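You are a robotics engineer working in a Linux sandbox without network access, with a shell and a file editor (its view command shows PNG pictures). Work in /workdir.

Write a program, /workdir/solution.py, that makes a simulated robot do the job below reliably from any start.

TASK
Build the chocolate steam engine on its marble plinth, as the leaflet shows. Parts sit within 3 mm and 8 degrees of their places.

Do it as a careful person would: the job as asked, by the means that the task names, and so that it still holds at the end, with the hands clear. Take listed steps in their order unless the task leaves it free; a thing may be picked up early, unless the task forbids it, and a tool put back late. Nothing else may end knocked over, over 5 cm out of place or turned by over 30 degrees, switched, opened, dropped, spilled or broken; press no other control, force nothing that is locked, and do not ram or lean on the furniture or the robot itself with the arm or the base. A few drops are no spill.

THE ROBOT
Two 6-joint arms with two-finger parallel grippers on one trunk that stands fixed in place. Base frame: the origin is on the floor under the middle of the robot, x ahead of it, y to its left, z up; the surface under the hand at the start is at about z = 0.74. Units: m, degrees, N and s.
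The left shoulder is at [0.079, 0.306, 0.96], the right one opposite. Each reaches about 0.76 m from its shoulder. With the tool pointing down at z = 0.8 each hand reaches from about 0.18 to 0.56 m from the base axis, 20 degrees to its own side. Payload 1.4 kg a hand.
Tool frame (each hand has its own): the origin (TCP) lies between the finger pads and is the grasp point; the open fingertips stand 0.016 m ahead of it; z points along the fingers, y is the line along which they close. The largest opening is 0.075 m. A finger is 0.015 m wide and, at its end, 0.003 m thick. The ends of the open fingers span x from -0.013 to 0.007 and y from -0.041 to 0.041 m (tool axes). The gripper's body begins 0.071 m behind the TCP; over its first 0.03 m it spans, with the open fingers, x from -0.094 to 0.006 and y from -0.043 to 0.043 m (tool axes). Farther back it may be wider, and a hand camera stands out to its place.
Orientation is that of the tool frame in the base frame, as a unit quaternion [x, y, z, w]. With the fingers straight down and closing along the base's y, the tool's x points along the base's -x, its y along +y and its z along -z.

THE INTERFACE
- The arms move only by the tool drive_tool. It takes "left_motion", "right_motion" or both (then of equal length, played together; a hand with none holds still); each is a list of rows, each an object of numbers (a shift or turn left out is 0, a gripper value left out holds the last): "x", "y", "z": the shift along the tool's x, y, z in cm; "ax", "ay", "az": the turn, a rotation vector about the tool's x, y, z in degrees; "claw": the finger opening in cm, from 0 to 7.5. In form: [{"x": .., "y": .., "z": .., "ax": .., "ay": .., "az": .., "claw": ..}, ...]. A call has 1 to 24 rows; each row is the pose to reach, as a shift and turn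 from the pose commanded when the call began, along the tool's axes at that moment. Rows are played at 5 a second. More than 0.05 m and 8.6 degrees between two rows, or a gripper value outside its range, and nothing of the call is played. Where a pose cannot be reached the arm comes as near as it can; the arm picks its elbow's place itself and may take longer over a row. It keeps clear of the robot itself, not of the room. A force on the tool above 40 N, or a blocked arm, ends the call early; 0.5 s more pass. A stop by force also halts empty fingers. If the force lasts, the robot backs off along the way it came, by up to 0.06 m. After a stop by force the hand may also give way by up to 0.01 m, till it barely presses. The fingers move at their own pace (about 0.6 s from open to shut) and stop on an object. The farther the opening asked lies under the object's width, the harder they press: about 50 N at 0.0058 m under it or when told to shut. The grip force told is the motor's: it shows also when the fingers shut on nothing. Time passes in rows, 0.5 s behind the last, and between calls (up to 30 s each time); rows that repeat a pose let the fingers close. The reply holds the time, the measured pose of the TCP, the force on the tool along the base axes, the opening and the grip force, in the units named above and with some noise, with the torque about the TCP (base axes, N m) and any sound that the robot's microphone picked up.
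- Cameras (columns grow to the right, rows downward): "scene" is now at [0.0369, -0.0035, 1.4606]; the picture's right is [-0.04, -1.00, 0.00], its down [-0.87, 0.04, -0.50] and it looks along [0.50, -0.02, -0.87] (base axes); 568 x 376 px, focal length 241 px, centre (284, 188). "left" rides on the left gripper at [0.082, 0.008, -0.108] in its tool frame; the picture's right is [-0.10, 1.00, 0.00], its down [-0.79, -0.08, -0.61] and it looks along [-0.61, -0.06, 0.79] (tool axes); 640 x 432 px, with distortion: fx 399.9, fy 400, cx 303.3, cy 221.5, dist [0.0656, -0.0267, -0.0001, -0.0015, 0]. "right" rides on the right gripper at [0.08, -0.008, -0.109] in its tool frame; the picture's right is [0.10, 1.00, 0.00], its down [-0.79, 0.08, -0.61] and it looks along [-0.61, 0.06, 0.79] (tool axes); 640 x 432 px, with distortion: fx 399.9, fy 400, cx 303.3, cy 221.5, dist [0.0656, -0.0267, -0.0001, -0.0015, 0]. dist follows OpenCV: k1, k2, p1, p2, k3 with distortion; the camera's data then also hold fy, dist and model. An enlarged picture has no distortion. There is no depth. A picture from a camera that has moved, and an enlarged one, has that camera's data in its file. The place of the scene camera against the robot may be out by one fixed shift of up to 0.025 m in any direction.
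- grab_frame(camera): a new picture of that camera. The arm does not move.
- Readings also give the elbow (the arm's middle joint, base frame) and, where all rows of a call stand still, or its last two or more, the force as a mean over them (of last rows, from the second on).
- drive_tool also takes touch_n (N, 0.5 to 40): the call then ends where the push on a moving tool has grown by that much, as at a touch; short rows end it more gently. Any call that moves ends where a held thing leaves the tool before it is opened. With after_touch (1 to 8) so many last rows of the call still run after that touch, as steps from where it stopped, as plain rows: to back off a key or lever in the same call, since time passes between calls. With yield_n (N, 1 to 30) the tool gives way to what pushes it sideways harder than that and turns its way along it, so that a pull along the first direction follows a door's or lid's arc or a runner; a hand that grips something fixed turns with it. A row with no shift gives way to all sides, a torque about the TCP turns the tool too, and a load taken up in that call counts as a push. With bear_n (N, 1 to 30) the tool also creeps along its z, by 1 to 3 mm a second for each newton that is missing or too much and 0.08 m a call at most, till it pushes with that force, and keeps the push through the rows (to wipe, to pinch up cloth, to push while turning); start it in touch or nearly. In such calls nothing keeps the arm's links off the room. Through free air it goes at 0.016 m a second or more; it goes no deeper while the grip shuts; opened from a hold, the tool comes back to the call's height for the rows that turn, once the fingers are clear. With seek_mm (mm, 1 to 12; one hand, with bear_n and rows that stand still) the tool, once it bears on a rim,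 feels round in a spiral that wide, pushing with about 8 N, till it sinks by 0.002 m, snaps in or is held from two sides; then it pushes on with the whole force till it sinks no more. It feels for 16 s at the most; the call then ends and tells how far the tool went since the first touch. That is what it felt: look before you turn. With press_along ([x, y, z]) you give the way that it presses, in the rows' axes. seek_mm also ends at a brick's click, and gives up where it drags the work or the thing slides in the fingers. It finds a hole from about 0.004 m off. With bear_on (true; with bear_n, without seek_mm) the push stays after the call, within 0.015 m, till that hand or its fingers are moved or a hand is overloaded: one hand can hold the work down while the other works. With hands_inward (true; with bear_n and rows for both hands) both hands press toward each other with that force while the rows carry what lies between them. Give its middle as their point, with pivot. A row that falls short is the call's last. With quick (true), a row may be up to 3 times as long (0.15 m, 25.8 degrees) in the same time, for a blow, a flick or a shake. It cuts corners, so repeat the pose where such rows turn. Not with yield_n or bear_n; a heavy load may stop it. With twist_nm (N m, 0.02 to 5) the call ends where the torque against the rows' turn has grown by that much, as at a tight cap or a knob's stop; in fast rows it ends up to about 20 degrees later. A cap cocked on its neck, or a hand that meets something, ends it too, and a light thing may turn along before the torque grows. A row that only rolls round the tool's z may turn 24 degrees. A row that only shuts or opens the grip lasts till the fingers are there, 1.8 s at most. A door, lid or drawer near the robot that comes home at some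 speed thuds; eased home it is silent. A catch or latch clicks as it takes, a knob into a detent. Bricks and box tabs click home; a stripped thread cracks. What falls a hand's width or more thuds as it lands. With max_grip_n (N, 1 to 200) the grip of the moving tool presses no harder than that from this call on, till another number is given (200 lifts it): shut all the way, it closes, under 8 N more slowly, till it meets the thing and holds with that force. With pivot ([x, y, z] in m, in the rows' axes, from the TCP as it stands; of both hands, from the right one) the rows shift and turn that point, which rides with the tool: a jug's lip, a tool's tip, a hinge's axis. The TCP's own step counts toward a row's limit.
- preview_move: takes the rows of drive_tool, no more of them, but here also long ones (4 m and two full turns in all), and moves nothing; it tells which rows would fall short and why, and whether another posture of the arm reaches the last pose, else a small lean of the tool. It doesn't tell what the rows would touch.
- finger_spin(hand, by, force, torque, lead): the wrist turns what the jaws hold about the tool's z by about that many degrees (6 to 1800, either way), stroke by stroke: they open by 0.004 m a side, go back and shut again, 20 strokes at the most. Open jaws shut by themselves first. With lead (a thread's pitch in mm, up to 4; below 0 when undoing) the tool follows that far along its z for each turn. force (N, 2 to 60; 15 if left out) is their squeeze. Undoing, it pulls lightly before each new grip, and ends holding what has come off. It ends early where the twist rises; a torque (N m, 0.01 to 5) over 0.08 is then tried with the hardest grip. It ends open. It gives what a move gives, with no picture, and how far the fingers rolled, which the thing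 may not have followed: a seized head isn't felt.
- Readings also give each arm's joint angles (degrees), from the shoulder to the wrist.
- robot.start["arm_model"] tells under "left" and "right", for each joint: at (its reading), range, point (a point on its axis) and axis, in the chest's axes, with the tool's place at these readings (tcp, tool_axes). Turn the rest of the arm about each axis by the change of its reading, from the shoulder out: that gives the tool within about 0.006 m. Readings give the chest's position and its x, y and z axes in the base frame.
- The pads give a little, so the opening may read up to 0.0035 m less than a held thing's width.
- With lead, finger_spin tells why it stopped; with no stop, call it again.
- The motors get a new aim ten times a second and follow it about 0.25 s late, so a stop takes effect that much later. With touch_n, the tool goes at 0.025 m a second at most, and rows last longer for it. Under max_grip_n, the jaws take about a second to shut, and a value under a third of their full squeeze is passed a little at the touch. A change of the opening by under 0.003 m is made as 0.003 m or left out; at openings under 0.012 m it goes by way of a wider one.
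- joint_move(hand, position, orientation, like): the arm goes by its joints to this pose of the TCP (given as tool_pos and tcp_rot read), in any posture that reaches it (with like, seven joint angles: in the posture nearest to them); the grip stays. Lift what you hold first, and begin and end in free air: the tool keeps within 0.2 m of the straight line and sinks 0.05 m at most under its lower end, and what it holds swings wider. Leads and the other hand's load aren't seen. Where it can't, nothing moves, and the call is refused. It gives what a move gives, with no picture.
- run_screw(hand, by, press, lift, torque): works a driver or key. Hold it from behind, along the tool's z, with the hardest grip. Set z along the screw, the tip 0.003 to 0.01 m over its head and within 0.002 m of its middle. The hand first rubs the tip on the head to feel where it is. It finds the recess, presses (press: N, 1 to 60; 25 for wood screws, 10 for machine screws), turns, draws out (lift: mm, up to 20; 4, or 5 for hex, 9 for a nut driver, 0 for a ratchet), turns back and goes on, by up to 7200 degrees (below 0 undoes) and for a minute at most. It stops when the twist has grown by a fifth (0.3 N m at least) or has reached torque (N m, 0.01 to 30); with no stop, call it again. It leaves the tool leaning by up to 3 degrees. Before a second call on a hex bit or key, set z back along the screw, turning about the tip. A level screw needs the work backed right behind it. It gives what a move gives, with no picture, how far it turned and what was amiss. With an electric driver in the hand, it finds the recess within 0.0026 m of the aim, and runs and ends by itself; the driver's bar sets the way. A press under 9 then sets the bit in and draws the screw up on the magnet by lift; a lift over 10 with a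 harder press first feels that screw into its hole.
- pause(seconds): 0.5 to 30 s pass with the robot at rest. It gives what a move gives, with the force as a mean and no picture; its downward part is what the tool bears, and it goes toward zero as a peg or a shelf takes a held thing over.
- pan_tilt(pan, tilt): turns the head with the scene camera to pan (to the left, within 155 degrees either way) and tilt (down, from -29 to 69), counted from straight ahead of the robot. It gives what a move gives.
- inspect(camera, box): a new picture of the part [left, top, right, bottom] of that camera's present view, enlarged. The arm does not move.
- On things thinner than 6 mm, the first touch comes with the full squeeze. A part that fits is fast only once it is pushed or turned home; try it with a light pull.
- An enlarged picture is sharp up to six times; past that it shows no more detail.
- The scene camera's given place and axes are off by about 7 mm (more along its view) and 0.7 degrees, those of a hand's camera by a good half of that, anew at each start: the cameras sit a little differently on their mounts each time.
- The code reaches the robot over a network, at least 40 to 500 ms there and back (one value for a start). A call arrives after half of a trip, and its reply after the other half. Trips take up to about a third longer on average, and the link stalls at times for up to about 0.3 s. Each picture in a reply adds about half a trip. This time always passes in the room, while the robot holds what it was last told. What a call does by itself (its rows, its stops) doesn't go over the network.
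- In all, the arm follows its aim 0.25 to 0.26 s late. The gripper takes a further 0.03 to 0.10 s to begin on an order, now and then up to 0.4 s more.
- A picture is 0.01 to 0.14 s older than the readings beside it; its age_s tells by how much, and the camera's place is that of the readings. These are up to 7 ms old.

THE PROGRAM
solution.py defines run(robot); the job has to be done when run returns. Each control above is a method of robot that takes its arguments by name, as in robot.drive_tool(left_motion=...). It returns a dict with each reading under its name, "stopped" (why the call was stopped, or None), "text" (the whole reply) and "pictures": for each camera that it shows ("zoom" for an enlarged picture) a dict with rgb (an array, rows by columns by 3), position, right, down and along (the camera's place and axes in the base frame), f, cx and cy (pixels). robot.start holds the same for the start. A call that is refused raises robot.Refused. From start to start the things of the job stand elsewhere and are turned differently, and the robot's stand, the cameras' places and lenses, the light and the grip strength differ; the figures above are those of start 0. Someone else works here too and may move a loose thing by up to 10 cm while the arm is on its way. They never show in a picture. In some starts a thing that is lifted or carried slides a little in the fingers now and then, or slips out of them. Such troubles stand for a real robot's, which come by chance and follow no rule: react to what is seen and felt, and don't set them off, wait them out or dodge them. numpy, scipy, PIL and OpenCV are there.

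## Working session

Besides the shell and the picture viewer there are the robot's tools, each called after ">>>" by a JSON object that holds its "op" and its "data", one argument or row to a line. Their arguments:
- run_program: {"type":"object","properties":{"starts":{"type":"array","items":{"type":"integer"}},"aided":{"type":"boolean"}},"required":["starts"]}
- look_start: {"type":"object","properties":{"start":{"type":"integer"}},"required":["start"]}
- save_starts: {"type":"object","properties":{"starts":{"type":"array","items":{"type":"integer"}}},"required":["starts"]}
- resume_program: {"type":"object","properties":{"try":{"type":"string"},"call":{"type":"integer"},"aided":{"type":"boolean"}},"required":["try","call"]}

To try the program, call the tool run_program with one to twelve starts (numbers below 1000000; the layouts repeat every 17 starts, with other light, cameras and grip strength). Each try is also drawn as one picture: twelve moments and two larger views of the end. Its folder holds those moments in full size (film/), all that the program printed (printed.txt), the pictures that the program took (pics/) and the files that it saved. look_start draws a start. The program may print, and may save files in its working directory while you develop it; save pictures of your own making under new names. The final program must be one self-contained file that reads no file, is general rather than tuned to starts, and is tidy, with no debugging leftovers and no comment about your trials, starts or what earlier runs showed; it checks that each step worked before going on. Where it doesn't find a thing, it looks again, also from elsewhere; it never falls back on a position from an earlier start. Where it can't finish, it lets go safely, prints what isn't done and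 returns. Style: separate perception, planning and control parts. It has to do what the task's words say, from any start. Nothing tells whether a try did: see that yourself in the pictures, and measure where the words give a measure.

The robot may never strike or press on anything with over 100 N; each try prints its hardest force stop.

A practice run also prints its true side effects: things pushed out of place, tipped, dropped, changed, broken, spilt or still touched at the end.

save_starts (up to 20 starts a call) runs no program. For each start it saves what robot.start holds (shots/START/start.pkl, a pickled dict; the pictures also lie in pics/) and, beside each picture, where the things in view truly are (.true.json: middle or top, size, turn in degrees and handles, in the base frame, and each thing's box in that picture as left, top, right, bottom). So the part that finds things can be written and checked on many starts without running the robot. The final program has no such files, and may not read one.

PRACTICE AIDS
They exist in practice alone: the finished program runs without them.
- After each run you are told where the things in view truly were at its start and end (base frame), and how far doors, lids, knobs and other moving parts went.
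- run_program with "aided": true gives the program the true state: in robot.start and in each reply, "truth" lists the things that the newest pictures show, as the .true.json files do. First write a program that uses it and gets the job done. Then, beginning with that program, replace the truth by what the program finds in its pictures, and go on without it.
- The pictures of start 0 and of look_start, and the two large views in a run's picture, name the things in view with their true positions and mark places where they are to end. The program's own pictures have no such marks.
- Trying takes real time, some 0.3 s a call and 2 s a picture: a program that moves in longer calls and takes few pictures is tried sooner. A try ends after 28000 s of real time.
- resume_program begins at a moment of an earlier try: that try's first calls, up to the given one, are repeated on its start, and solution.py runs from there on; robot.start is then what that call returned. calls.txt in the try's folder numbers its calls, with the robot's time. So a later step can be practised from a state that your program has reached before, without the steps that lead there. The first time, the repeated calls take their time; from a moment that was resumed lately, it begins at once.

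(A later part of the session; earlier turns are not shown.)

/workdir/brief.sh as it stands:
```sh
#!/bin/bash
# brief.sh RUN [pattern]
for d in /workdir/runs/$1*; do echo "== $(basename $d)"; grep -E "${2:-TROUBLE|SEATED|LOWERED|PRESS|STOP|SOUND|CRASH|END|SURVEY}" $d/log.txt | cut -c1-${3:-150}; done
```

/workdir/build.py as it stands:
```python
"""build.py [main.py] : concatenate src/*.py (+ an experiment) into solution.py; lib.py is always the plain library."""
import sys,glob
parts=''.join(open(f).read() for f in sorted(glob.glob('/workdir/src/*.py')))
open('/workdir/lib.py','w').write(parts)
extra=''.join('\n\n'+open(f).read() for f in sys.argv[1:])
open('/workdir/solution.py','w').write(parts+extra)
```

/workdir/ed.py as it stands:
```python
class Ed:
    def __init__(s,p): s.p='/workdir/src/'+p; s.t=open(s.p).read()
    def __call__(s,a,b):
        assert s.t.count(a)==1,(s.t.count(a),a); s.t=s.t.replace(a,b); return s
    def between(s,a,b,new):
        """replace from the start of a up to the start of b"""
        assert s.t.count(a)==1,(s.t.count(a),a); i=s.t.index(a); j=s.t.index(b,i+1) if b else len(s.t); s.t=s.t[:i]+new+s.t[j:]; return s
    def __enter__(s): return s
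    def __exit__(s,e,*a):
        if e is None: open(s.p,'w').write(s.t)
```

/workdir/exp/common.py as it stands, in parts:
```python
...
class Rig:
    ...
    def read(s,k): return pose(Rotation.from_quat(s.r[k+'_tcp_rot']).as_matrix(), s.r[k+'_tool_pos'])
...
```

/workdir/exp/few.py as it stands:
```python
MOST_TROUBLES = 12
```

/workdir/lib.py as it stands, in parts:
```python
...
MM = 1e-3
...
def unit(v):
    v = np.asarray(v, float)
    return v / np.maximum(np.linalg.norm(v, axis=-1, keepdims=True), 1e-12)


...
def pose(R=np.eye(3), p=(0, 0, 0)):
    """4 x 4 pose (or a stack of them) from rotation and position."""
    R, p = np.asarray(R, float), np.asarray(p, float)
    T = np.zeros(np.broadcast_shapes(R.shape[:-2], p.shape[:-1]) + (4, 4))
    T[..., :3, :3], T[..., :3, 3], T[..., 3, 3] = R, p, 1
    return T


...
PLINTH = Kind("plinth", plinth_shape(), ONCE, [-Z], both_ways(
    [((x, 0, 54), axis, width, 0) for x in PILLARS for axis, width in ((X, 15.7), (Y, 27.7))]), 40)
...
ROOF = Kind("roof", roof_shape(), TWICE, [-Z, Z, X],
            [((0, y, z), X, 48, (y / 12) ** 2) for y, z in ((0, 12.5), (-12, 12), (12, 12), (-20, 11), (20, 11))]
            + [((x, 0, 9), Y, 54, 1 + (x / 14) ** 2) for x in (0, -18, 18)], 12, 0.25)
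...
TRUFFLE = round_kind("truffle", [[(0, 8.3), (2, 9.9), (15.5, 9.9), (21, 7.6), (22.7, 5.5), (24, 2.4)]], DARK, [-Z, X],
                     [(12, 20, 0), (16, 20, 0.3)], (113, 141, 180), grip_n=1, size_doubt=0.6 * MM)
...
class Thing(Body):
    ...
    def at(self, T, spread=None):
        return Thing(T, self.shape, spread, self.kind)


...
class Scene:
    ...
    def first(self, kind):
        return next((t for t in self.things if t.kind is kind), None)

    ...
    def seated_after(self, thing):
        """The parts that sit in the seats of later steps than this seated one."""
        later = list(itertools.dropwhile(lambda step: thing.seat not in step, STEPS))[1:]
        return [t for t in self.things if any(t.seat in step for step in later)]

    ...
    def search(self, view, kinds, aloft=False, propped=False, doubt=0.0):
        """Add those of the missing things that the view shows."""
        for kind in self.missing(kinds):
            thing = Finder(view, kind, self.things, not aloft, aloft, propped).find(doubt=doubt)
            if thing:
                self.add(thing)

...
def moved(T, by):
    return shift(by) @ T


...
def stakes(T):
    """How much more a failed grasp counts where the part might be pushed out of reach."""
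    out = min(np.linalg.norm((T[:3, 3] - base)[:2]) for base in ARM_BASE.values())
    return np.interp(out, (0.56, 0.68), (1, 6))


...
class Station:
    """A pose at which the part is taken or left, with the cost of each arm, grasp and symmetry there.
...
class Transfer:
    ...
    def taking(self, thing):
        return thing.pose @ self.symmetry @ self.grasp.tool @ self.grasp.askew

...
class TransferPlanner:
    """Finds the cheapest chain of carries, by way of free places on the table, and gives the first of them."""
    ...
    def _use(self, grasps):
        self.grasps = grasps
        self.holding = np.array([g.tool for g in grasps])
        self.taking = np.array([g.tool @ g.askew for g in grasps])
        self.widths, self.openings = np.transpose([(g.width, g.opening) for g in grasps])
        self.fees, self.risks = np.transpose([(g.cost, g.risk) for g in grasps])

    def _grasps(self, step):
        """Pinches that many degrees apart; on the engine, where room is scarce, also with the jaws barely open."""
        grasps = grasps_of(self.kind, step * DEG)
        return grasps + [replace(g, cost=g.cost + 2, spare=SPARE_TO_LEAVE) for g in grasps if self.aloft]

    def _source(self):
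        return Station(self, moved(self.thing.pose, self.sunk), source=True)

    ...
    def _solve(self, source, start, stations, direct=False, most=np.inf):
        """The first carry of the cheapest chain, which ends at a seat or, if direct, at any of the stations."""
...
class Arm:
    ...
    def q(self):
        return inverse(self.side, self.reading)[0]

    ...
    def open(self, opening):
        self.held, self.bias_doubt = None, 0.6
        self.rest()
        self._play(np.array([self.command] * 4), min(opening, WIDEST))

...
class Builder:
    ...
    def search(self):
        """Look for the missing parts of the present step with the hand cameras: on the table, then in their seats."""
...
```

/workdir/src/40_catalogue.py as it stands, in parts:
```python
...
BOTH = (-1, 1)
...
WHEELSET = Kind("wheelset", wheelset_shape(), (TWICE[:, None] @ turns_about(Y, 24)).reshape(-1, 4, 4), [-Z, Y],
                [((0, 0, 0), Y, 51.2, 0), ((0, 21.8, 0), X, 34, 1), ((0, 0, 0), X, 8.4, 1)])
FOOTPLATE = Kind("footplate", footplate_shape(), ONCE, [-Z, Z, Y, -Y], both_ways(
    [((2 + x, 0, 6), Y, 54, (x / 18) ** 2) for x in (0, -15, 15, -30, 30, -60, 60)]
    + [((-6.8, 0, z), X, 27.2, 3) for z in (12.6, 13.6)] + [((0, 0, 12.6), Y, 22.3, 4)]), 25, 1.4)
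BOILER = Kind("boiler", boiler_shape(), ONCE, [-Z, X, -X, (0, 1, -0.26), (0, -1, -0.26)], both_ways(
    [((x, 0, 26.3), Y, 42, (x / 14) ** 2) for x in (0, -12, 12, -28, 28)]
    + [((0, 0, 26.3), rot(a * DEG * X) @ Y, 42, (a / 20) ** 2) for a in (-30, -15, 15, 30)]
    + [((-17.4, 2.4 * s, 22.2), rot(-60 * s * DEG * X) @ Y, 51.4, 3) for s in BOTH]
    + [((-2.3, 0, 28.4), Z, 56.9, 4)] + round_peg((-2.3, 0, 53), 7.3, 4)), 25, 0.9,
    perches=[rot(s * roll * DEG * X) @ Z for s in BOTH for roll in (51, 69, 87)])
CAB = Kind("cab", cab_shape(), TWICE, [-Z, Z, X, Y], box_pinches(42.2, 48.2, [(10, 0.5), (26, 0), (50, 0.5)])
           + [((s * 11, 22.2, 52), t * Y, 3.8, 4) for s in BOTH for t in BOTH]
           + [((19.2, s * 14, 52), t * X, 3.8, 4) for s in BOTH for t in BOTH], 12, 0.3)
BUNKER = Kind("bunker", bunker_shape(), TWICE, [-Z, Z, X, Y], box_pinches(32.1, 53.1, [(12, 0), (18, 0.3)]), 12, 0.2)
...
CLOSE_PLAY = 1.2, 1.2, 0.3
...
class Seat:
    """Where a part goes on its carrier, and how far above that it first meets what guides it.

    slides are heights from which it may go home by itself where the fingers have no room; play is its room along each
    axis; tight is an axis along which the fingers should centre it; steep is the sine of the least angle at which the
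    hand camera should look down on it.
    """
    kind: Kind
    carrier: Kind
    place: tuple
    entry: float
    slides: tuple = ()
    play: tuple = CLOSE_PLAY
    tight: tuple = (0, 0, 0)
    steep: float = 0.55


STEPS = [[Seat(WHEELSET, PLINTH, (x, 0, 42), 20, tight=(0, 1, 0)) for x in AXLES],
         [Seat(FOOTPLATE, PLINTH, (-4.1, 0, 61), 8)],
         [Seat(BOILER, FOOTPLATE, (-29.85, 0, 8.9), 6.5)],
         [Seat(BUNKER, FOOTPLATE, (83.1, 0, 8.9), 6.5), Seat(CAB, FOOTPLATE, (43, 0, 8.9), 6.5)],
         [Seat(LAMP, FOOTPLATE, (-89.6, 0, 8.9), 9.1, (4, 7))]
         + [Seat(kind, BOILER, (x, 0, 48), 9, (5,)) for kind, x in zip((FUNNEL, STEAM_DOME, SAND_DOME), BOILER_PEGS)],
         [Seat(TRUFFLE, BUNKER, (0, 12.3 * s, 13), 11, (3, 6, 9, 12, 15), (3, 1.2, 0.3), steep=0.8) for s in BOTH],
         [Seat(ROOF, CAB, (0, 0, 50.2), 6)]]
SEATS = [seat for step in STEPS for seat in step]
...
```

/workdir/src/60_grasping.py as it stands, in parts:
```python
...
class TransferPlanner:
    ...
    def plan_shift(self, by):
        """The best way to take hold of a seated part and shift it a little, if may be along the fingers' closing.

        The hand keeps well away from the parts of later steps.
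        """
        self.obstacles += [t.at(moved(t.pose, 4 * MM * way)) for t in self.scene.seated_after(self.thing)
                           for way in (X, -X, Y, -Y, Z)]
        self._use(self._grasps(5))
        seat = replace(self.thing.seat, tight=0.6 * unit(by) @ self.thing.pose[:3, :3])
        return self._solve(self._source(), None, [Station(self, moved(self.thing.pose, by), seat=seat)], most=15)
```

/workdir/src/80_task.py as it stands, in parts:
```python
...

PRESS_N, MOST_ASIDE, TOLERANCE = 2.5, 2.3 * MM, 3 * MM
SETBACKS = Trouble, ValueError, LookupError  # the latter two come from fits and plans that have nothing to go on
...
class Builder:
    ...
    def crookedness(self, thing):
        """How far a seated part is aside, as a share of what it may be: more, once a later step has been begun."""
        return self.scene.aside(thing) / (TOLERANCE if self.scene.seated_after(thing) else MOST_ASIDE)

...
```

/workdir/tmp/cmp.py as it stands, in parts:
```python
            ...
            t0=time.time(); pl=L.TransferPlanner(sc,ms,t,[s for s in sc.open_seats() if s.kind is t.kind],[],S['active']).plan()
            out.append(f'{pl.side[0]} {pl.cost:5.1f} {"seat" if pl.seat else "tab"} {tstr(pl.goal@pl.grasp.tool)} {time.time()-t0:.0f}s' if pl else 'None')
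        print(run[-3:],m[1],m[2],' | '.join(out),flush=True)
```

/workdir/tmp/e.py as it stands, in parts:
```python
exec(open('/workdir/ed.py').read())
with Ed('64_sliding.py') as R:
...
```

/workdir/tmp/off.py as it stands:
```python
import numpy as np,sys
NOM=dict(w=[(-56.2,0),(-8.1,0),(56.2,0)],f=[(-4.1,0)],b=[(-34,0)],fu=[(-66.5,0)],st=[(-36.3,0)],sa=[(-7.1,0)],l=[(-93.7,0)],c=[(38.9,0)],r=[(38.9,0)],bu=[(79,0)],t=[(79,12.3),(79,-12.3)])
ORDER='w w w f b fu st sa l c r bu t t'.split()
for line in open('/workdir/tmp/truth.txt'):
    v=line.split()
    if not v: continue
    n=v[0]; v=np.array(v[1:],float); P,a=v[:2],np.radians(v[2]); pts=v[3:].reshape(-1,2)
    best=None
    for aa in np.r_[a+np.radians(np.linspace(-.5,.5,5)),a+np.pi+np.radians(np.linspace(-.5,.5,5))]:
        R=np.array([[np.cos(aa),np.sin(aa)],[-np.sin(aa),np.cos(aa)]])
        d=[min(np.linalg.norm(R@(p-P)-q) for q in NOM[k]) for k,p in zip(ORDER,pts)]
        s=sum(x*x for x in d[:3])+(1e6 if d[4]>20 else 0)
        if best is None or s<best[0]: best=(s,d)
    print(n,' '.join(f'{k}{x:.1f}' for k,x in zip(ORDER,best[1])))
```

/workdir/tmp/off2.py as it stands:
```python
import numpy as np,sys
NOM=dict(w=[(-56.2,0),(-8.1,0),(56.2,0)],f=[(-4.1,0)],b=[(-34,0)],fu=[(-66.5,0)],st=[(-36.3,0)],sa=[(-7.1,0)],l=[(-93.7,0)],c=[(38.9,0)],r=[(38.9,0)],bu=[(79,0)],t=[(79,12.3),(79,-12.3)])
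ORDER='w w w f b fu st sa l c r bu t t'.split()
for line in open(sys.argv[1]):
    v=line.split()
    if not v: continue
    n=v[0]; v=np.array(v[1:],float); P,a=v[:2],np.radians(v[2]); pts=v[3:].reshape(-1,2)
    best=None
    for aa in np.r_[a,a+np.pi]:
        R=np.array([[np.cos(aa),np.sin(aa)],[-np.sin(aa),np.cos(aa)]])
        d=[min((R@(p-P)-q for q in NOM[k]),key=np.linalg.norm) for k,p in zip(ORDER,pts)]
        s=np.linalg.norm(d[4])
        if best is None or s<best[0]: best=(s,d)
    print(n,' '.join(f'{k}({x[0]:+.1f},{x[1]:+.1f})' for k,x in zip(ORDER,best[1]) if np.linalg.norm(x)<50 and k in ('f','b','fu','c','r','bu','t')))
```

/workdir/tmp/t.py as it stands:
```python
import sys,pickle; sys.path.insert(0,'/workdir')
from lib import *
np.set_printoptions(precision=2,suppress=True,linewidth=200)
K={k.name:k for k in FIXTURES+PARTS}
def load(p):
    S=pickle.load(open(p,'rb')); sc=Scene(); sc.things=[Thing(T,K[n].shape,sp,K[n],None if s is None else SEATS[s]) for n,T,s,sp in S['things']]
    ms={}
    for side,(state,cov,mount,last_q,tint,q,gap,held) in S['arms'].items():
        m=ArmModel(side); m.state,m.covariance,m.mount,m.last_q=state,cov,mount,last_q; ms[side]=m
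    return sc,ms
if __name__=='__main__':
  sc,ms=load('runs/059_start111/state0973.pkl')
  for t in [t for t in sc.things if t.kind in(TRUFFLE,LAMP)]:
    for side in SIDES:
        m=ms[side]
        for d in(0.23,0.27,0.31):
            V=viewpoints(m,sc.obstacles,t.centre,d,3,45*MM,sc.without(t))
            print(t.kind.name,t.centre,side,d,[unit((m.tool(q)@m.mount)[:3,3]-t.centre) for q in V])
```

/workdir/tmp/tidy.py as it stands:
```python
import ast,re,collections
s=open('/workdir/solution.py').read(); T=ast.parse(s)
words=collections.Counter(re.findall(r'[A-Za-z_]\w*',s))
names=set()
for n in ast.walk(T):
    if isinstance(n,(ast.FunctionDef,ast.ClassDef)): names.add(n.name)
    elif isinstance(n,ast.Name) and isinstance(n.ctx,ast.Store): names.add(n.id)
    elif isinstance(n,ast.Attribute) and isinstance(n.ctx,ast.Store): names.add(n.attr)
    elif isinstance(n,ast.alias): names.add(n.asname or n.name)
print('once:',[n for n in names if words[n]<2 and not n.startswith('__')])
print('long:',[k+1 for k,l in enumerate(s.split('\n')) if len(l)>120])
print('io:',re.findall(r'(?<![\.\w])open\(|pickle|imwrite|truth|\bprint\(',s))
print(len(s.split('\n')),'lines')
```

```bash
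cd /workdir && grep -l "TRUE truffle" runs/*/log.txt | tail -30 | tr '\n' ' '; echo; for f in $(grep -l "TRUE truffle" runs/*/log.txt | tail -12); do echo "== $f"; grep -E "TRUE (truffle|bunker)|PLAN truffle in hand.*seat" $f | cut -c1-120 | head -9; done
```

```text
runs/040_start25/log.txt runs/041_start31/log.txt runs/042_start24/log.txt runs/042_start31/log.txt runs/042_start35/log.txt runs/042_start38/log.txt runs/042_start57/log.txt runs/042_start60/log.txt runs/042_start61/log.txt runs/045_start38/log.txt runs/046_start38/log.txt runs/046_start55/log.txt runs/046_start57/log.txt runs/046_start62/log.txt runs/046_start63/log.txt runs/046_start64/log.txt runs/046_start71/log.txt runs/046_start90/log.txt runs/047_start55/log.txt 
== runs/042_start60/log.txt
[ 358] HELD TRUE bunker [0.3 2.1 0.4] t0 believed [0. 0.3 0.1]
[ 364] LEFT TRUE bunker [0.2 1.8 0.7] t0 believed [-0.2 0.1 0.2]
[ 710] PLAN truffle in hand -> l cost 2.2/0 w20 seat12 (473,186,853) 30v yaw-102 0s
[ 738] HELD TRUE truffle [-1.9 -0.1 7.1] t0 believed [-1.2 -0.2 5.3]
[ 754] LEFT TRUE truffle [-1. -1.2 0.] t0 believed [-0.7 -1.2 0.]
[ 818] PLAN truffle in hand -> l cost 1.5/0 w20 seat11 (475,157,853) 1v yaw140 0s
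[ 845] HELD TRUE truffle [-0.1 -0.8 4.] t1 believed [-0.4 -0.8 3.6]
[ 865] LEFT TRUE truffle [-0. 0.2 -0.1] t0 believed [-0.4 0.8 -0.]
[ 920] LEFT TRUE truffle [-1. -1.2 -0.] t0 believed [-0.9 -1.2 0.]
== runs/042_start61/log.txt
[ 364] HELD TRUE bunker [-0. 0.1 -0.3] t0 believed [0.3 -0.3 -0.]
[ 370] LEFT TRUE bunker [-0.1 0.3 -0.2] t0 believed [0.3 -0.7 0.]
[ 855] PLAN truffle in hand -> r cost 1.7/0 w20 seat11 (491,-35,854) 3v yaw103 0s
[ 869] HELD TRUE truffle [-1.3 -1.3 5.9] t3 believed [-1.5 -0.8 5.8]
[ 875] LEFT TRUE truffle [-2.4 -0.3 -0.1] t0 believed [-0.7 0.7 -0.3]
[ 899] PLAN truffle in hand -> r cost 2.0/0 w20 seat12 (468,-38,857) 15v yaw103 0s
[ 912] HELD TRUE truffle [-1.7 0.4 7.2] t1 believed [-2.3 0.4 9.2]
[ 925] HELD TRUE truffle [0.2 0.5 4.2] t0 believed [-1.1 0.1 6.3]
[ 945] LEFT TRUE truffle [0.3 0.4 0.1] t0 believed [-0.6 0.4 0.1]
== runs/045_start38/log.txt
[ 128] PLAN truffle in hand -> l cost 7.4/0 w20 seat12 (667,124,852) 42v yaw140 0s
[ 177] HELD TRUE truffle [0.1 0.2 2.9] t10 believed [-0.8 -1.3 2.4]
[ 183] LEFT TRUE truffle [-0.9 -0.3 -0.] t0 believed [-0.8 0.6 0.]
== runs/046_start38/log.txt
[ 653] HELD TRUE bunker [0.1 1.1 1.9] t0 believed [0.3 -0.1 1.7]
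[ 659] LEFT TRUE bunker [0. 1. 0.1] t0 believed [0. -0.2 0.1]
[1097] PLAN truffle in hand -> l cost 3.3/0 w20 seat11 (651,139,852) 31v yaw-72 0s
[1175] PLAN truffle in hand -> l cost 5.9/0 w20 seat11 (652,138,851) 30v yaw-72 0s
[1401] PLAN truffle in hand -> l cost 7.7/0 w20 seat11 (651,139,861) 30v yaw-71 0s
[1428] HELD TRUE truffle [0.3 1.1 11.] t1 believed [0.5 0.2 9.7]
[1444] LEFT TRUE truffle [-0.3 2. -0.] t0 believed [0.5 0.3 -0.]
[1473] PLAN truffle in hand -> l cost 9.6/0 w20 seat12 (669,127,853) 44v yaw137 0s
[1488] HELD TRUE truffle [0.3 0.2 2.] t5 believed [-0.2 -0.2 2.6]
== runs/046_start55/log.txt
[ 551] HELD TRUE bunker [0.4 -1.1 0.5] t0 believed [0.3 -0.2 0.5]
[ 557] LEFT TRUE bunker [0.5 -1.1 0.4] t0 believed [0.1 -0.1 0.1]
[1069] PLAN truffle in hand -> l cost 3.3/0 w20 seat12 (638,170,854) 29v yaw-69 0s
[1083] PLAN truffle in hand -> l cost 7.2/0 w20 seat12 (638,170,851) 28v yaw-70 0s
[1153] PLAN truffle in hand -> l cost 7.2/0 w20 seat12 (633,169,856) 30v yaw156 0s
[1195] HELD TRUE truffle [-1.5 1.2 7.] t3 believed [-1.8 -0. 6.4]
[1205] LEFT TRUE truffle [-0.6 1.6 -0.] t0 believed [-0.8 1.2 -0.1]
[1266] PLAN truffle in hand -> l cost 8.2/0 w20 seat11 (654,163,851) 44v yaw141 0s
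[1284] HELD TRUE truffle [-1.8 1.6 1.] t1 believed [-0.7 2. 0.5]
== runs/046_start57/log.txt
[ 299] HELD TRUE bunker [0.3 0.6 -0.3] t0 believed [0.1 -0.3 0.1]
[ 305] LEFT TRUE bunker [0.3 1. -0.1] t0 believed [0.3 -0.5 0.]
[ 647] PLAN truffle in hand -> l cost 7.8/0 w20 seat12 (554,37,858) 30v yaw174 0s
[ 664] HELD TRUE truffle [1.2 1.3 7.9] t1 believed [0.5 0.6 9.2]
[ 682] LEFT TRUE truffle [1. 1.3 -0.1] t0 believed [2. 1. 0.]
[ 755] PLAN truffle in hand -> l cost 6.9/0 w20 seat11 (557,62,859) 30v yaw175 0s
[ 785] HELD TRUE truffle [0.7 0.9 7.] t4 believed [0.4 0.3 8.5]
[ 805] LEFT TRUE truffle [-0.2 0.7 0.] t0 believed [0.6 -0. 0.]
[ 926] LEFT TRUE truffle [1.1 1.4 0.] t0 believed [1.8 0.9 -0.]
== runs/046_start62/log.txt
[ 380] HELD TRUE bunker [0.3 -1.2 0.3] t1 believed [0.4 -0.6 0.3]
[ 386] LEFT TRUE bunker [0.3 -1.2 0.3] t0 believed [0.1 -0.5 0.]
[ 744] PLAN truffle in hand -> l cost 5.3/0 w20 seat11 (381,79,853) 31v yaw-133 0s
[ 758] HELD TRUE truffle [0. 0.8 5.9] t1 believed [-1. 1.4 6.]
[ 764] LEFT TRUE truffle [0. 0.9 -0.1] t0 believed [0. 1.2 0.1]
[ 796] PLAN truffle in hand -> l cost 2.7/0 w20 seat12 (356,90,851) 44v yaw29 0s
[ 811] HELD TRUE truffle [-1.1 0.2 3.1] t2 believed [-0.3 0.2 2.7]
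[ 826] LEFT TRUE truffle [-0.4 -0.7 0.] t0 believed [0.8 -0.3 0.]
[ 904] LEFT TRUE truffle [-0.6 0.2 0.] t0 believed [0.2 0.9 0.]
== runs/046_start63/log.txt
[ 323] HELD TRUE bunker [0.2 -0. 0.6] t1 believed [-0. -0.1 0.7]
[ 329] LEFT TRUE bunker [0.2 0.1 0.6] t0 believed [-0. 0.1 0.]
[ 617] PLAN truffle in hand -> r cost 1.6/0 w20 seat11 (357,65,855) 1v yaw129 0s
[ 642] HELD TRUE truffle [-1.1 -1.3 5.9] t1 believed [0.4 -0.6 5.4]
[ 653] LEFT TRUE truffle [-0.2 -0.2 -0.1] t0 believed [-0. -0.4 0.]
[ 717] PLAN truffle in hand -> l cost 1.5/0 w20 seat12 (331,67,855) 1v yaw39 0s
[ 735] HELD TRUE truffle [-0.9 1.2 7.] t0 believed [-0.4 -0.4 5.3]
[ 745] LEFT TRUE truffle [0.1 1.3 -0.] t0 believed [0.2 1. 0.]
[ 825] LEFT TRUE truffle [-0.2 -0.2 -0.1] t0 believed [0.4 -0.4 -0.]
== runs/046_start64/log.txt
[ 396] HELD TRUE bunker [0.1 -0.7 0.] t0 believed [0.4 -0.4 -0.]
[ 402] LEFT TRUE bunker [0. -0.5 0.3] t0 believed [0.5 -0.4 0.2]
[ 822] PLAN truffle in hand -> r cost 2.4/0 w20 seat12 (469,22,855) 14v yaw117 0s
[ 848] HELD TRUE truffle [-1.2 1.2 7.] t1 believed [-1.7 0.9 7.7]
[ 864] LEFT TRUE truffle [0.7 1.3 0.] t0 believed [0.6 0.7 0.1]
[ 932] PLAN truffle in hand -> l cost 2.0/0 w20 seat11 (470,52,854) 13v yaw-124 0s
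[ 955] HELD TRUE truffle [-1.6 -0.2 6.9] t3 believed [-1. 0.2 6.]
[ 970] LEFT TRUE truffle [-0.6 -0.2 -0.1] t0 believed [-0.1 0.2 -0.]
[1033] LEFT TRUE truffle [0.7 1.3 0.] t0 believed [-0.3 0.3 0.]
== runs/046_start71/log.txt
[ 380] HELD TRUE bunker [-0.3 2.8 1.] t0 believed [0.2 0.4 0.5]
[ 386] LEFT TRUE bunker [-0.3 2.7 0.2] t0 believed [-0.2 0.7 0.1]
[ 694] PLAN truffle in hand -> l cost 3.0/0 w20 seat12 (481,154,852) 1v yaw-129 0s
[ 716] HELD TRUE truffle [0.4 -1.2 6.9] t0 believed [-0. -1.4 6.7]
[ 731] LEFT TRUE truffle [0.3 -1.2 -0.] t0 believed [-0.2 -0.8 0.]
[ 798] PLAN truffle in hand -> l cost 3.0/0 w20 seat11 (484,131,853) 1v yaw-98 0s
[ 824] HELD TRUE truffle [1.7 1.1 4.] t1 believed [0.2 0.5 5.7]
[ 838] LEFT TRUE truffle [0.7 1.2 0.1] t0 believed [0.7 0.5 -0.]
[ 977] LEFT TRUE truffle [0.3 -1.2 -0.] t0 believed [0. -1. 0.]
== runs/046_start90/log.txt
[ 369] HELD TRUE bunker [1. 0.1 -0.2] t0 believed [0.5 -0.1 -0.4]
[ 375] LEFT TRUE bunker [1. 0.1 -0.6] t0 believed [0.9 -0.3 -0.1]
[ 712] PLAN truffle in hand -> r cost 1.3/0 w20 seat12 (484,-146,853) 0v yaw102 0s
[ 728] HELD TRUE truffle [-0.3 0.2 3.9] t0 believed [-0. 1. 4.1]
[ 739] LEFT TRUE truffle [0.7 -1.7 -0.1] t0 believed [0.2 -0.9 -0.]
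[ 759] PLAN truffle in hand -> r cost 2.9/0 w20 seat11 (509,-154,853) 14v yaw87 0s
[ 772] HELD TRUE truffle [-0.6 -1.4 6.] t1 believed [-0.5 0. 7.3]
[ 787] LEFT TRUE truffle [0.4 -0.3 -0.] t0 believed [0.2 -0.2 -0.]
[ 830] LEFT TRUE truffle [0.6 1.3 -0.] t0 believed [-0.1 1.2 0.1]
== runs/047_start55/log.txt
[   2] PLAN truffle in hand -> l cost 3.3/0 w20 seat12 (638,170,854) 29v yaw-69 0s
[  41] HELD TRUE truffle [1.1 0. 6.1] t3 believed [0.4 -0. 5.8]
[  56] LEFT TRUE truffle [3.6 -0.9 0.] t0 believed [2.3 -0.6 0.1]
[ 126] PLAN truffle in hand -> l cost 8.0/0 w20 seat11 (658,163,852) 44v yaw126 0s
[ 149] HELD TRUE truffle [-0.6 -1.2 -0.1] t1 believed [-0.4 -0.2 0.5]
[ 159] LEFT TRUE truffle [-1. -0.2 -0.] t0 believed [-1. -0.9 0.]
[ 247] LEFT TRUE truffle [3.2 0.1 -0.] t0 believed [1.8 0.1 0.1]
[ 250] LEFT TRUE truffle [-1. -0.1 0.] t0 believed [-0.4 -0.8 0.]
[ 319] LEFT TRUE truffle [3.2 0.1 -0.1] t0 believed [2.6 -0.1 0.3]
```

```bash
cd /workdir && cat > tmp/u.py <<'E'
import glob,pickle,time
__name__='x'; exec(open('tmp/t.py').read())
def shift_plan(self,by,most):
    self.obstacles += [t.at(moved(t.pose, 4 * MM * way)) for t in self.scene.seated_after(self.thing) for way in (X, -X, Y, -Y, Z)]
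    self._use(self._grasps(5))
    seat = replace(self.thing.seat, tight=0.6 * unit(by) @ self.thing.pose[:3, :3])
    return self._solve(self._source(), None, [Station(self, moved(self.thing.pose, by), seat=seat)], most=most)
for p in ['060_start123/state0975','060_start123/state1091','065_start143/state1282','060_start125','065_start142']:
    if '/' in p: sc,ms=load('runs/'+p+'.pkl')
    else: sc,ms=load(sorted(glob.glob('runs/'+p+'/state*.pkl'))[-1])
    if sc.first(ROOF) and sc.first(ROOF).seat: sc.things.remove(sc.first(ROOF))
    P=sc.first(PLINTH); by=-P.pose[:3,:3]@np.array([1.4,1.4,0])*MM
    for t in [t for t in sc.things if t.seat and t.kind is TRUFFLE]:
        t0=time.time(); q=shift_plan(TransferPlanner(sc,list(ms.values()),t,[]),by,40)
        print(p,t.centre,f'stakes {stakes(t.pose):.1f}',q and f'{q.side} cost {q.cost:.1f} taking {q.taking_cost:.1f} spare {q.grasp.spare*1e3:.0f} risk {q.grasp.risk:.1f} fee {q.grasp.cost:.1f} tilt {np.degrees(np.arccos(-q.taking(t)[2,2])):.0f} z {q.taking(t)[2,3]:.4f}',f'{time.time()-t0:.0f}s',flush=True)
E
OMP_NUM_THREADS=1 OPENBLAS_NUM_THREADS=1 timeout 280 python3 -c "exec(open('tmp/u.py').read())" 2>&1
```

```text
060_start123/state0975 [0.66 0.15 0.83] stakes 3.4 left cost 19.8 taking 9.4 spare 10 risk 1.3 fee 0.9 tilt 35 z 0.8493 2s
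060_start123/state1091 [0.66 0.15 0.84] stakes 3.4 left cost 20.8 taking 8.8 spare 10 risk 1.3 fee 0.9 tilt 40 z 0.8496 2s
060_start123/state1091 [0.68 0.14 0.84] stakes 4.4 left cost 24.7 taking 9.8 spare 10 risk 1.3 fee 0.9 tilt 45 z 0.8489 2s
065_start143/state1282 [0.56 0.08 0.83] stakes 1.0 left cost 15.6 taking 7.2 spare 10 risk 1.5 fee 0.9 tilt 30 z 0.8497 3s
065_start143/state1282 [0.57 0.05 0.84] stakes 1.2 left cost 28.4 taking 9.2 spare 10 risk 1.3 fee 0.9 tilt 50 z 0.8482 5s
060_start125 [0.56 0.07 0.84] stakes 1.0 left cost 16.5 taking 5.0 spare 5 risk 1.5 fee 2.9 tilt 25 z 0.8513 4s
060_start125 [0.55 0.05 0.84] stakes 1.0 left cost 18.4 taking 5.4 spare 5 risk 1.5 fee 2.9 tilt 25 z 0.8514 4s
065_start142 [0.45 0.02 0.84] stakes 1.0 right cost 8.4 taking 4.6 spare 10 risk 1.7 fee 0.9 tilt 15 z 0.8514 6s
065_start142 [0.45 0.05 0.84] stakes 1.0 left cost 12.9 taking 5.5 spare 10 risk 1.5 fee 0.9 tilt 30 z 0.8500 8s
```

```bash
cd /workdir && cat > tmp/v.py <<'E'
import glob,re,collections,numpy as np
S=collections.defaultdict(list); A=collections.defaultdict(list)
for f in sorted(glob.glob('runs/05[3-9]*/log.txt')+glob.glob('runs/06[0-5]*/log.txt')):
    part=None; first=False; low=None
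    for l in open(f):
        m=re.search(r'PLAN (.*) in hand.*seat',l)
        if m: part=m[1]; first=True
        m=re.search(r'LOWERED (\w+) \[(.*)\]',l)
        if m and part:
            if first: S[part].append(m[1]=='True')
            first=False; low=np.array(m[2].split(),float) if m[1]=='True' else None
        m=re.search(r'SEATED True (.*) \[(.*)\]',l)
        if m and low is not None and m[1]==part: A[part].append(np.r_[low,np.array(m[2].split(),float)]); low=None
np.set_printoptions(precision=2,suppress=True)
for k in S: a=np.array(A[k]); print(f'{k:11s}',len(S[k]),f'{np.mean(S[k]):.2f}','low',np.sqrt((a[:,:2]**2).mean(0)),'seated',np.sqrt((a[:,3:5]**2).mean(0)),'corr',np.array([np.corrcoef(a[:,i],a[:,3+i])[0,1] for i in (0,1)]))
E
python3 tmp/v.py; grep -hE "STRAIGHTEN|SLIDE" runs/05[3-9]*/log.txt runs/06[0-5]*/log.txt | grep -v "truffle\|plinth" | cut -c8-75 | head -60; grep -n "CLOSE_PLAY" src/*.py
```

```text
truffle     63 0.98 low [0.78 0.66] seated [1.16 0.67] corr [0.54 0.4 ]
roof        32 0.81 low [0.74 1.03] seated [0.49 0.66] corr [0.6  0.01]
wheelset    96 0.97 low [0.55 0.5 ] seated [0.61 0.49] corr [0.06 0.76]
footplate   32 0.97 low [0.56 0.41] seated [0.6  0.39] corr [0.52 0.61]
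boiler      32 1.00 low [0.38 0.41] seated [0.51 0.4 ] corr [0.8  0.75]
bunker      32 0.91 low [0.37 0.44] seated [0.4  0.35] corr [0.71 0.23]
cab         32 1.00 low [0.52 0.32] seated [0.54 0.49] corr [0.16 0.23]
lamp        32 0.97 low [0.87 0.38] seated [0.53 0.39] corr [0.08 0.38]
funnel      31 1.00 low [0.47 0.37] seated [0.43 0.35] corr [0.33 0.35]
steam dome  31 1.00 low [0.46 0.44] seated [0.45 0.38] corr [0.67 0.73]
sand dome   32 0.91 low [0.48 0.66] seated [0.5  0.48] corr [0.59 0.42]
STRAIGHTEN bunker [-1.2 2.1 -0.] 2.4
SLIDE bunker left cost 10.2 w53+10 (492,183,843) 0v yaw-173
STRAIGHTENED bunker [-0.3 0.7 -0.] 0.8
STRAIGHTEN steam dome [2.4 0.6 -0.] 2.4
SLIDE steam dome right cost 2.1 w23+10 (357,57,879) 10v yaw131
STRAIGHTENED steam dome [1.2 -0.5 -0.] 1.3
STRAIGHTEN steam dome [1.3 -2. 0.] 2.4
SLIDE steam dome right cost 4.7 w23+10 (530,-24,877) 35v yaw-108
STRAIGHTENED steam dome [0.2 -0.8 0.] 1.0
STRAIGHTEN lamp [0.7 2.8 0.] 2.9
SLIDE lamp right cost 3.5 w16+10 (490,7,832) 15v yaw106
STRAIGHTENED lamp [1. 1.5 0.] 1.8
STRAIGHTEN boiler [1.5 2. 0.] 2.5
SLIDE boiler right cost 7.3 w42+10 (488,37,844) 30v yaw-88
STRAIGHTENED boiler [0.5 1. 0.] 1.1
STRAIGHTEN roof [1.1 2. -0.] 2.3
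SLIDE roof left cost 3.3 w48+10 (373,106,886) 0v yaw174
STRAIGHTENED roof [-0.5 -0.1 -0.] 1.1
STRAIGHTEN funnel [-0.2 2.6 0.] 2.7
SLIDE funnel left cost 2.1 w26+10 (577,21,893) 35v yaw150
STRAIGHTENED funnel [-0.3 1.3 0.] 1.3
STRAIGHTEN roof [1.7 1.8 -0.] 2.4
SLIDE roof left cost 3.7 w48+10 (526,61,885) 30v yaw104
STRAIGHTENED roof [1.8 1.8 -0.] 2.5
STRAIGHTEN roof [1.8 2.6 -0.] 3.2
SLIDE roof left cost 4.2 w48+10 (526,61,885) 30v yaw104
STRAIGHTENED roof [2. 1.1 -0.] 2.2
STRAIGHTEN funnel [2.5 -1.8 0.] 3.1
SLIDE funnel left cost 0.2 w26+10 (486,109,895) 15v yaw133
STRAIGHTENED funnel [-0. -0.4 0.] 0.6
src/40_catalogue.py:204:CLOSE_PLAY = 1.2, 1.2, 0.3
src/40_catalogue.py:220:    play: tuple = CLOSE_PLAY
src/56_scene.py:69:        T, spare = self.seat_pose(seat), np.subtract(seat.play, CLOSE_PLAY) * MM
```

```bash
cd /workdir; python3 - <<'E'
exec(open('/workdir/ed.py').read())
with Ed('40_catalogue.py') as R:
    R("CLOSE_PLAY = 1.2, 1.2, 0.3\n\n\n","")
    R('''    slides are heights from which it may go home by itself where the fingers have no room; play is its room along each
    axis; tight is an axis along which the fingers should centre it; steep is the sine of the least angle at which the
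    hand camera should look down on it.
''','''    slides are heights from which it may go home by itself where the fingers have no room; play is its room along each
    axis, and spare how much of that may be used on purpose; most_aside is how far off its place it may be left; tight
    is an axis along which the fingers should centre it; steep is the sine of the least angle at which the hand camera
    should look down on it.
''')
    R("    play: tuple = CLOSE_PLAY\n","    play: tuple = (1.2, 1.2, 0.3)\n    spare: tuple = (0, 0, 0)\n    most_aside: float = 2.3\n")
    R('''         [Seat(BOILER, FOOTPLATE, (-29.85, 0, 8.9), 6.5)],
         [Seat(BUNKER, FOOTPLATE, (83.1, 0, 8.9), 6.5), Seat(CAB, FOOTPLATE, (43, 0, 8.9), 6.5)],
''','''         [Seat(BOILER, FOOTPLATE, (-29.85, 0, 8.9), 6.5, spare=ON_A_PAD)],
         [Seat(BUNKER, FOOTPLATE, (83.1, 0, 8.9), 6.5, spare=ON_A_PAD, most_aside=1.5),
          Seat(CAB, FOOTPLATE, (43, 0, 8.9), 6.5, spare=ON_A_PAD)],
''')
    R('''         [Seat(TRUFFLE, BUNKER, (0, 12.3 * s, 13), 11, (3, 6, 9, 12, 15), (3, 1.2, 0.3), steep=0.8) for s in BOTH],
''','''         [Seat(TRUFFLE, BUNKER, (0, 12.3 * s, 13), 11, (3, 6, 9, 12, 15), (3, 1.2, 0.3), (1.8, 0.5, 0), steep=0.8)
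          for s in BOTH],
''')
    R("STEPS = [[Seat(WHEELSET","ON_A_PAD = 0.6, 0.6, 0\nSTEPS = [[Seat(WHEELSET")
with Ed('56_scene.py') as R:
    R("np.subtract(seat.play, CLOSE_PLAY) * MM","np.array(seat.spare) * MM")
with Ed('80_task.py') as R:
    R("PRESS_N, MOST_ASIDE, TOLERANCE = 2.5, 2.3 * MM, 3 * MM","PRESS_N, TOLERANCE = 2.5, 3 * MM")
    R("(TOLERANCE if self.scene.seated_after(thing) else MOST_ASIDE)","(TOLERANCE if self.scene.seated_after(thing) else thing.seat.most_aside * MM)")
with Ed('60_grasping.py') as R:
    R("seat=seat)], most=15)","seat=seat)], most=22)")
E
python3 build.py && python3 -c "exec(open('tmp/tidy.py').read())"; grep -n "seated_after(thing) else" solution.py | awk '{print length($0)}'; ls runs/065_start143/state* | tail -20 | sed 's/.*state//' | tr '\n' ' '; grep -E "STRAIGHTEN|SLIDE|SEATED.*(truffle|bunker)" runs/065_start143/log.txt | head -12 | cut -c1-100; cat tmp/resume.txt
```

```text
once: []
long: []
io: ['open(', 'print(', 'print(', 'print(']
3194 lines
123
1034.pkl 1080.pkl 1132.pkl 1158.pkl 1177.pkl 1197.pkl 1226.pkl 1273.pkl 1282.pkl 1291.pkl 1313.pkl 1338.pkl 1361.pkl 1382.pkl 1432.pkl 1470.pkl 1519.pkl 1528.pkl 1571.pkl 1607.pkl [  48] SLIDE plinth left cost 0.7 w28 (489,49,797) 15v yaw174
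[ 474] SEATED True bunker [-0.5 -0.3 0.] 0.5
[1080] SEATED True truffle [1.9 0.5 0.1] 0.2
[1080] STRAIGHTEN truffle [1.7 2. -0.] 2.6
[1089] SLIDE truffle left cost 14.0 w20+10 (564,84,850) 30v yaw-91
[1132] SEATED True truffle [1.3 0.3 0.] 0.2
[1132] STRAIGHTENED truffle [1.4 1. -0.] 1.7
[1273] SEATED True truffle [1.3 0.6 -0.] 0.2
[1273] STRAIGHTEN truffle [1.9 2.1 -0.] 2.9
[1282] SLIDE truffle None
[1282] STRAIGHTENED truffle [2.2 2.4 -0.] 3.3
[1282] STRAIGHTEN truffle [1.8 1.8 -0.] 2.6
/workdir/runs/060_start118/state0538.pkl
/workdir/runs/060_start122/state0812.pkl
/workdir/runs/060_start119/state0451.pkl
```

```bash
cd /workdir && printf "/workdir/runs/065_start143/state1273.pkl\n/workdir/runs/060_start123/state0975.pkl\n" > tmp/resume.txt && python3 build.py exp/dbg.py exp/few.py exp/resume.py
```

```text
(no output)
```

>>> {"op": "resume_program", "data": {
  "try": "060_start123",
  "call": 975,
  "aided": true
}}

```text
start 123: the program ran to its end; ended at 1941 s after 204 calls; force stops 0; side effects: none; picture: runs/072_start123/film.png
truly, at the start (base frame, m): marble track plinth middle [0.641, 0.089, 0.774], turned 89.0 degrees; chocolate wheelset middle [0.499, 0.217, 0.757], turned 42.0 degrees; chocolate wheelset middle [0.537, 0.122, 0.757], turned -152.0 degrees; chocolate wheelset middle [0.328, 0.295, 0.757], turned -167.0 degrees; chocolate footplate middle [0.701, 0.398, 0.755], turned -15.0 degrees; chocolate boiler middle [0.35, 0.119, 0.768], turned -125.0 degrees; chocolate funnel middle [0.466, -0.253, 0.764], turned -95.0 degrees; steam dome middle [0.459, -0.152, 0.757], turned 118.0 degrees; sand dome middle [0.594, -0.092, 0.754], turned 176.0 degrees; chocolate lamp middle [0.418, -0.211, 0.75], turned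 103.0 degrees; chocolate cab middle [0.514, -0.348, 0.774], turned 106.0 degrees; cab roof middle [0.66, 0.521, 0.755], turned 147.0 degrees; coal bunker middle [0.739, -0.251, 0.755], turned 114.0 degrees; coal truffle middle [0.499, 0.178, 0.752], turned -170.0 degrees; coal truffle middle [0.549, -0.253, 0.758], turned 42.0 degrees; parts board middle [0.588, -0.22, 0.743], turned -85.0 degrees
truly, at the end (base frame, m): marble track plinth middle [0.62, 0.075, 0.774], turned 66.0 degrees; chocolate wheelset middle [0.642, 0.127, 0.782], turned 66.0 degrees; chocolate wheelset middle [0.599, 0.024, 0.782], turned -114.0 degrees; chocolate wheelset middle [0.617, 0.068, 0.782], turned -114.0 degrees; chocolate footplate middle [0.618, 0.071, 0.81], turned 66.0 degrees; chocolate boiler middle [0.606, 0.043, 0.838], turned 66.0 degrees; chocolate funnel middle [0.593, 0.014, 0.876], turned -71.0 degrees; steam dome middle [0.605, 0.041, 0.869], turned 126.0 degrees; chocolate cab middle [0.636, 0.109, 0.838], turned 67.0 degrees; cab roof middle [0.636, 0.109, 0.869], turned 67.0 degrees; coal bunker middle [0.651, 0.146, 0.822], turned 67.0 degrees; coal truffle middle [0.64, 0.15, 0.835], turned 55.0 degrees; coal truffle middle [0.661, 0.142, 0.835], turned -86.0 degrees
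The engine is built.
```

>>> {"op": "resume_program", "data": {
  "try": "065_start143",
  "call": 1273,
  "aided": true
}}

```text
start 143: the program ran to its end; ended at 2438 s after 234 calls; force stops 0; side effects: none; picture: runs/073_start143/film.png
truly, at the start (base frame, m): marble track plinth middle [0.517, 0.033, 0.774], turned -7.0 degrees; chocolate wheelset middle [0.489, 0.54, 0.757], turned -34.0 degrees; chocolate wheelset middle [0.532, 0.151, 0.757], turned -87.0 degrees; chocolate wheelset middle [0.424, 0.432, 0.757], turned -156.0 degrees; chocolate footplate middle [0.392, 0.241, 0.749], turned -121.0 degrees; chocolate boiler middle [0.777, 0.425, 0.773], turned -116.0 degrees; chocolate funnel middle [0.589, -0.346, 0.764], turned -7.0 degrees; steam dome middle [0.654, -0.309, 0.757], turned 105.0 degrees; sand dome middle [0.512, -0.076, 0.748], turned -89.0 degrees; chocolate lamp middle [0.452, -0.104, 0.75], turned 73.0 degrees; chocolate cab middle [0.723, 0.035, 0.768], turned 22.0 degrees; cab roof middle [0.745, 0.307, 0.755], turned -16.0 degrees; coal bunker middle [0.496, -0.254, 0.758], turned 71.0 degrees; coal truffle middle [0.779, -0.38, 0.752], turned -91.0 degrees; coal truffle middle [0.511, -0.18, 0.758], turned 157.0 degrees; parts board middle [0.641, 0.342, 0.745], turned -91.0 degrees
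truly, at the end (base frame, m): marble track plinth middle [0.482, 0.032, 0.774], turned 14.0 degrees; chocolate wheelset middle [0.536, 0.045, 0.782], turned 13.0 degrees; chocolate wheelset middle [0.429, 0.018, 0.782], turned -167.0 degrees; chocolate wheelset middle [0.475, 0.03, 0.782], turned -166.0 degrees; chocolate footplate middle [0.478, 0.031, 0.81], turned 14.0 degrees; chocolate boiler middle [0.45, 0.025, 0.838], turned 14.0 degrees; chocolate funnel middle [0.419, 0.017, 0.876], turned 38.0 degrees; steam dome middle [0.448, 0.025, 0.869], turned -166.0 degrees; sand dome middle [0.476, 0.031, 0.866], turned -105.0 degrees; chocolate lamp middle [0.392, 0.01, 0.82], turned -89.0 degrees; chocolate cab middle [0.52, 0.042, 0.838], turned -166.0 degrees; cab roof middle [0.52, 0.042, 0.869], turned -166.0 degrees; coal bunker middle [0.559, 0.05, 0.822], turned -166.0 degrees; coal truffle middle [0.561, 0.039, 0.835], turned -48.0 degrees; coal truffle middle [0.556, 0.062, 0.835], turned 38.0 degrees
Trouble: the roof has slipped out of the fingers.
The engine is built.
```

```bash
cd /workdir && ./brief.sh 07[23] "STRAIGHTEN|SLIDE|TRUE|TROUBLE|STOP|SOUND|DRIFTS|CLOSE|END" 130; cat > tmp/truth.txt <<'E'
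123 620 75 66 642 127 599 24 617 68 618 71 606 43 593 14 605 41 0 0 0 0 636 109 636 109 651 146 640 150 661 142
143 482 32 14 536 45 429 18 475 30 478 31 450 25 419 17 448 25 476 31 392 10 520 42 520 42 559 50 561 39 556 62
E
python3 tmp/off.py; python3 tmp/off2.py tmp/truth.txt
```

```text
== 072_start123
[   2] STRAIGHTEN truffle [2.7 1.1 -0.] 2.9
[  10] SLIDE truffle left cost 20.1 w20+10 (656,160,849) 40v yaw125
[  32] CLOSE gap 19.0 F 0.4 moved [0.2 0.2 -0.1]
[  36] CLOSE gap 18.5 F 2.7 moved [0.2 0.4 -0.2]
[  44] LEFT TRUE truffle [-0.9 -0.7 0.] t0 believed [-0.7 0. 0.1]
[  44] STRAIGHTENED truffle [-0.8 0.9 0.] 1.2
[  62] CLOSE gap 18.5 F 2.8 moved [0.1 0. -0.1]
[ 102] CLOSE gap 18.0 F 3.6 moved [0. 0.4 -0.1]
[ 119] HELD TRUE truffle [0.9 0.6 4.] t2 believed [-0.3 -0.2 3.7]
[ 125] LEFT TRUE truffle [0.4 1.5 -0.] t0 believed [-0.8 0.4 -0.]
[ 144] CLOSE gap 47.0 F 12.1 moved [-0.5 0.7 -0.6]
[ 166] HELD TRUE roof [-0.1 -0.2 0.9] t2 believed [-0.5 0.5 -0.1]
[ 172] LEFT TRUE roof [-0.1 -0.2 -0.1] t0 believed [-0.4 -0.6 0.3]
[ 199] LEFT TRUE truffle [-0.8 -0.6 -0.] t0 believed [-1.1 -0.1 -0.]
[ 202] LEFT TRUE truffle [0.4 1.6 0.] t0 believed [-0.2 0.8 -0.]
[ 203] DRIFTS whe 0.6 whe 0.9 whe 1.2 foo 0.4 boi 1.0 bun 1.5 cab 0.8 lam 0.7 fun 1.4 ste 1.0 san 1.9 tru 2.2 tru 2.3 roo 1.1
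[ 203] END open [] cpu 34
== 073_start143
[   2] STRAIGHTEN truffle [1.9 2.1 -0.] 2.9
[  11] SLIDE truffle left cost 15.5 w20+10 (564,85,850) 30v yaw-91
[  31] CLOSE gap 19.0 F 1.5 moved [0.4 -0.2 -0.]
[  53] LEFT TRUE truffle [0. 0.1 0.] t0 believed [-1.4 1.1 0.3]
[  53] STRAIGHTENED truffle [-1.4 1.4 0.] 2.0
[  71] CLOSE gap 54.6 F 10.7 moved [0.3 -0.3 0.1]
[  76] STOP stopped in row 6 (left hand): the held thing left the tool; the commanded pose is now the measured one []
[  76] TROUBLE the roof has slipped out of the fingers
[ 107] CLOSE gap 52.8 F 13.4 moved [1.9 -1.7 0.8]
[ 155] CLOSE gap 46.8 F 12.0 moved [0.4 0.5 0.1]
[ 175] HELD TRUE roof [-0. -0. -0.1] t1 believed [0.3 0.6 0.8]
[ 182] LEFT TRUE roof [-0. 0. -0.1] t0 believed [-0. -0.4 0.3]
[ 203] LEFT TRUE lamp [1. 0.8 -0.4] t0 believed [0.9 0. 0.]
[ 216] LEFT TRUE truffle [0.1 0.1 -0.] t0 believed [0.4 -0.6 0.1]
[ 232] LEFT TRUE truffle [-0.7 1.2 0.] t0 believed [-0. 1.1 -0.1]
[ 233] DRIFTS whe 0.6 whe 0.8 whe 0.8 foo 0.8 boi 1.6 bun 0.9 cab 1.4 lam 1.1 fun 2.0 ste 2.4 san 1.6 tru 0.5 tru 1.4 roo 1.6
[ 233] END open [] cpu 47
123 w0.6 w1.5 w0.5 f0.4 b0.9 fu0.5 st0.9 sa621.0 l582.7 c1.7 r1.7 bu1.5 t2.4 t1.9
143 w1.0 w1.5 w0.9 f0.0 b1.7 fu2.0 st2.3 sa1.2 l1.3 c0.5 r0.5 bu1.5 t0.8 t1.4
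123 f(-0.4,+0.2) b(-0.9,-0.2) fu(-0.2,-0.1) c(-1.3,-0.8) r(-1.3,-0.8) bu(-1.5,+0.6) t(-2.3,-0.1) t(-1.1,+2.1)
143 f(-0.0,-0.0) b(+1.3,+0.9) fu(+1.7,+0.7) c(+0.4,+0.5) r(+0.4,+0.5) bu(+0.1,-1.2) t(-0.7,-0.0) t(+0.1,-1.1)
```

```bash
cd /workdir && python3 build.py && python3 -c "exec(open('tmp/tidy.py').read())" && cp solution.py old/final_074.py && rm -rf old/src_c20 && cp -r src old/src_c20
```

```text
once: []
long: []
io: ['open(', 'print(', 'print(', 'print(']
3194 lines
```

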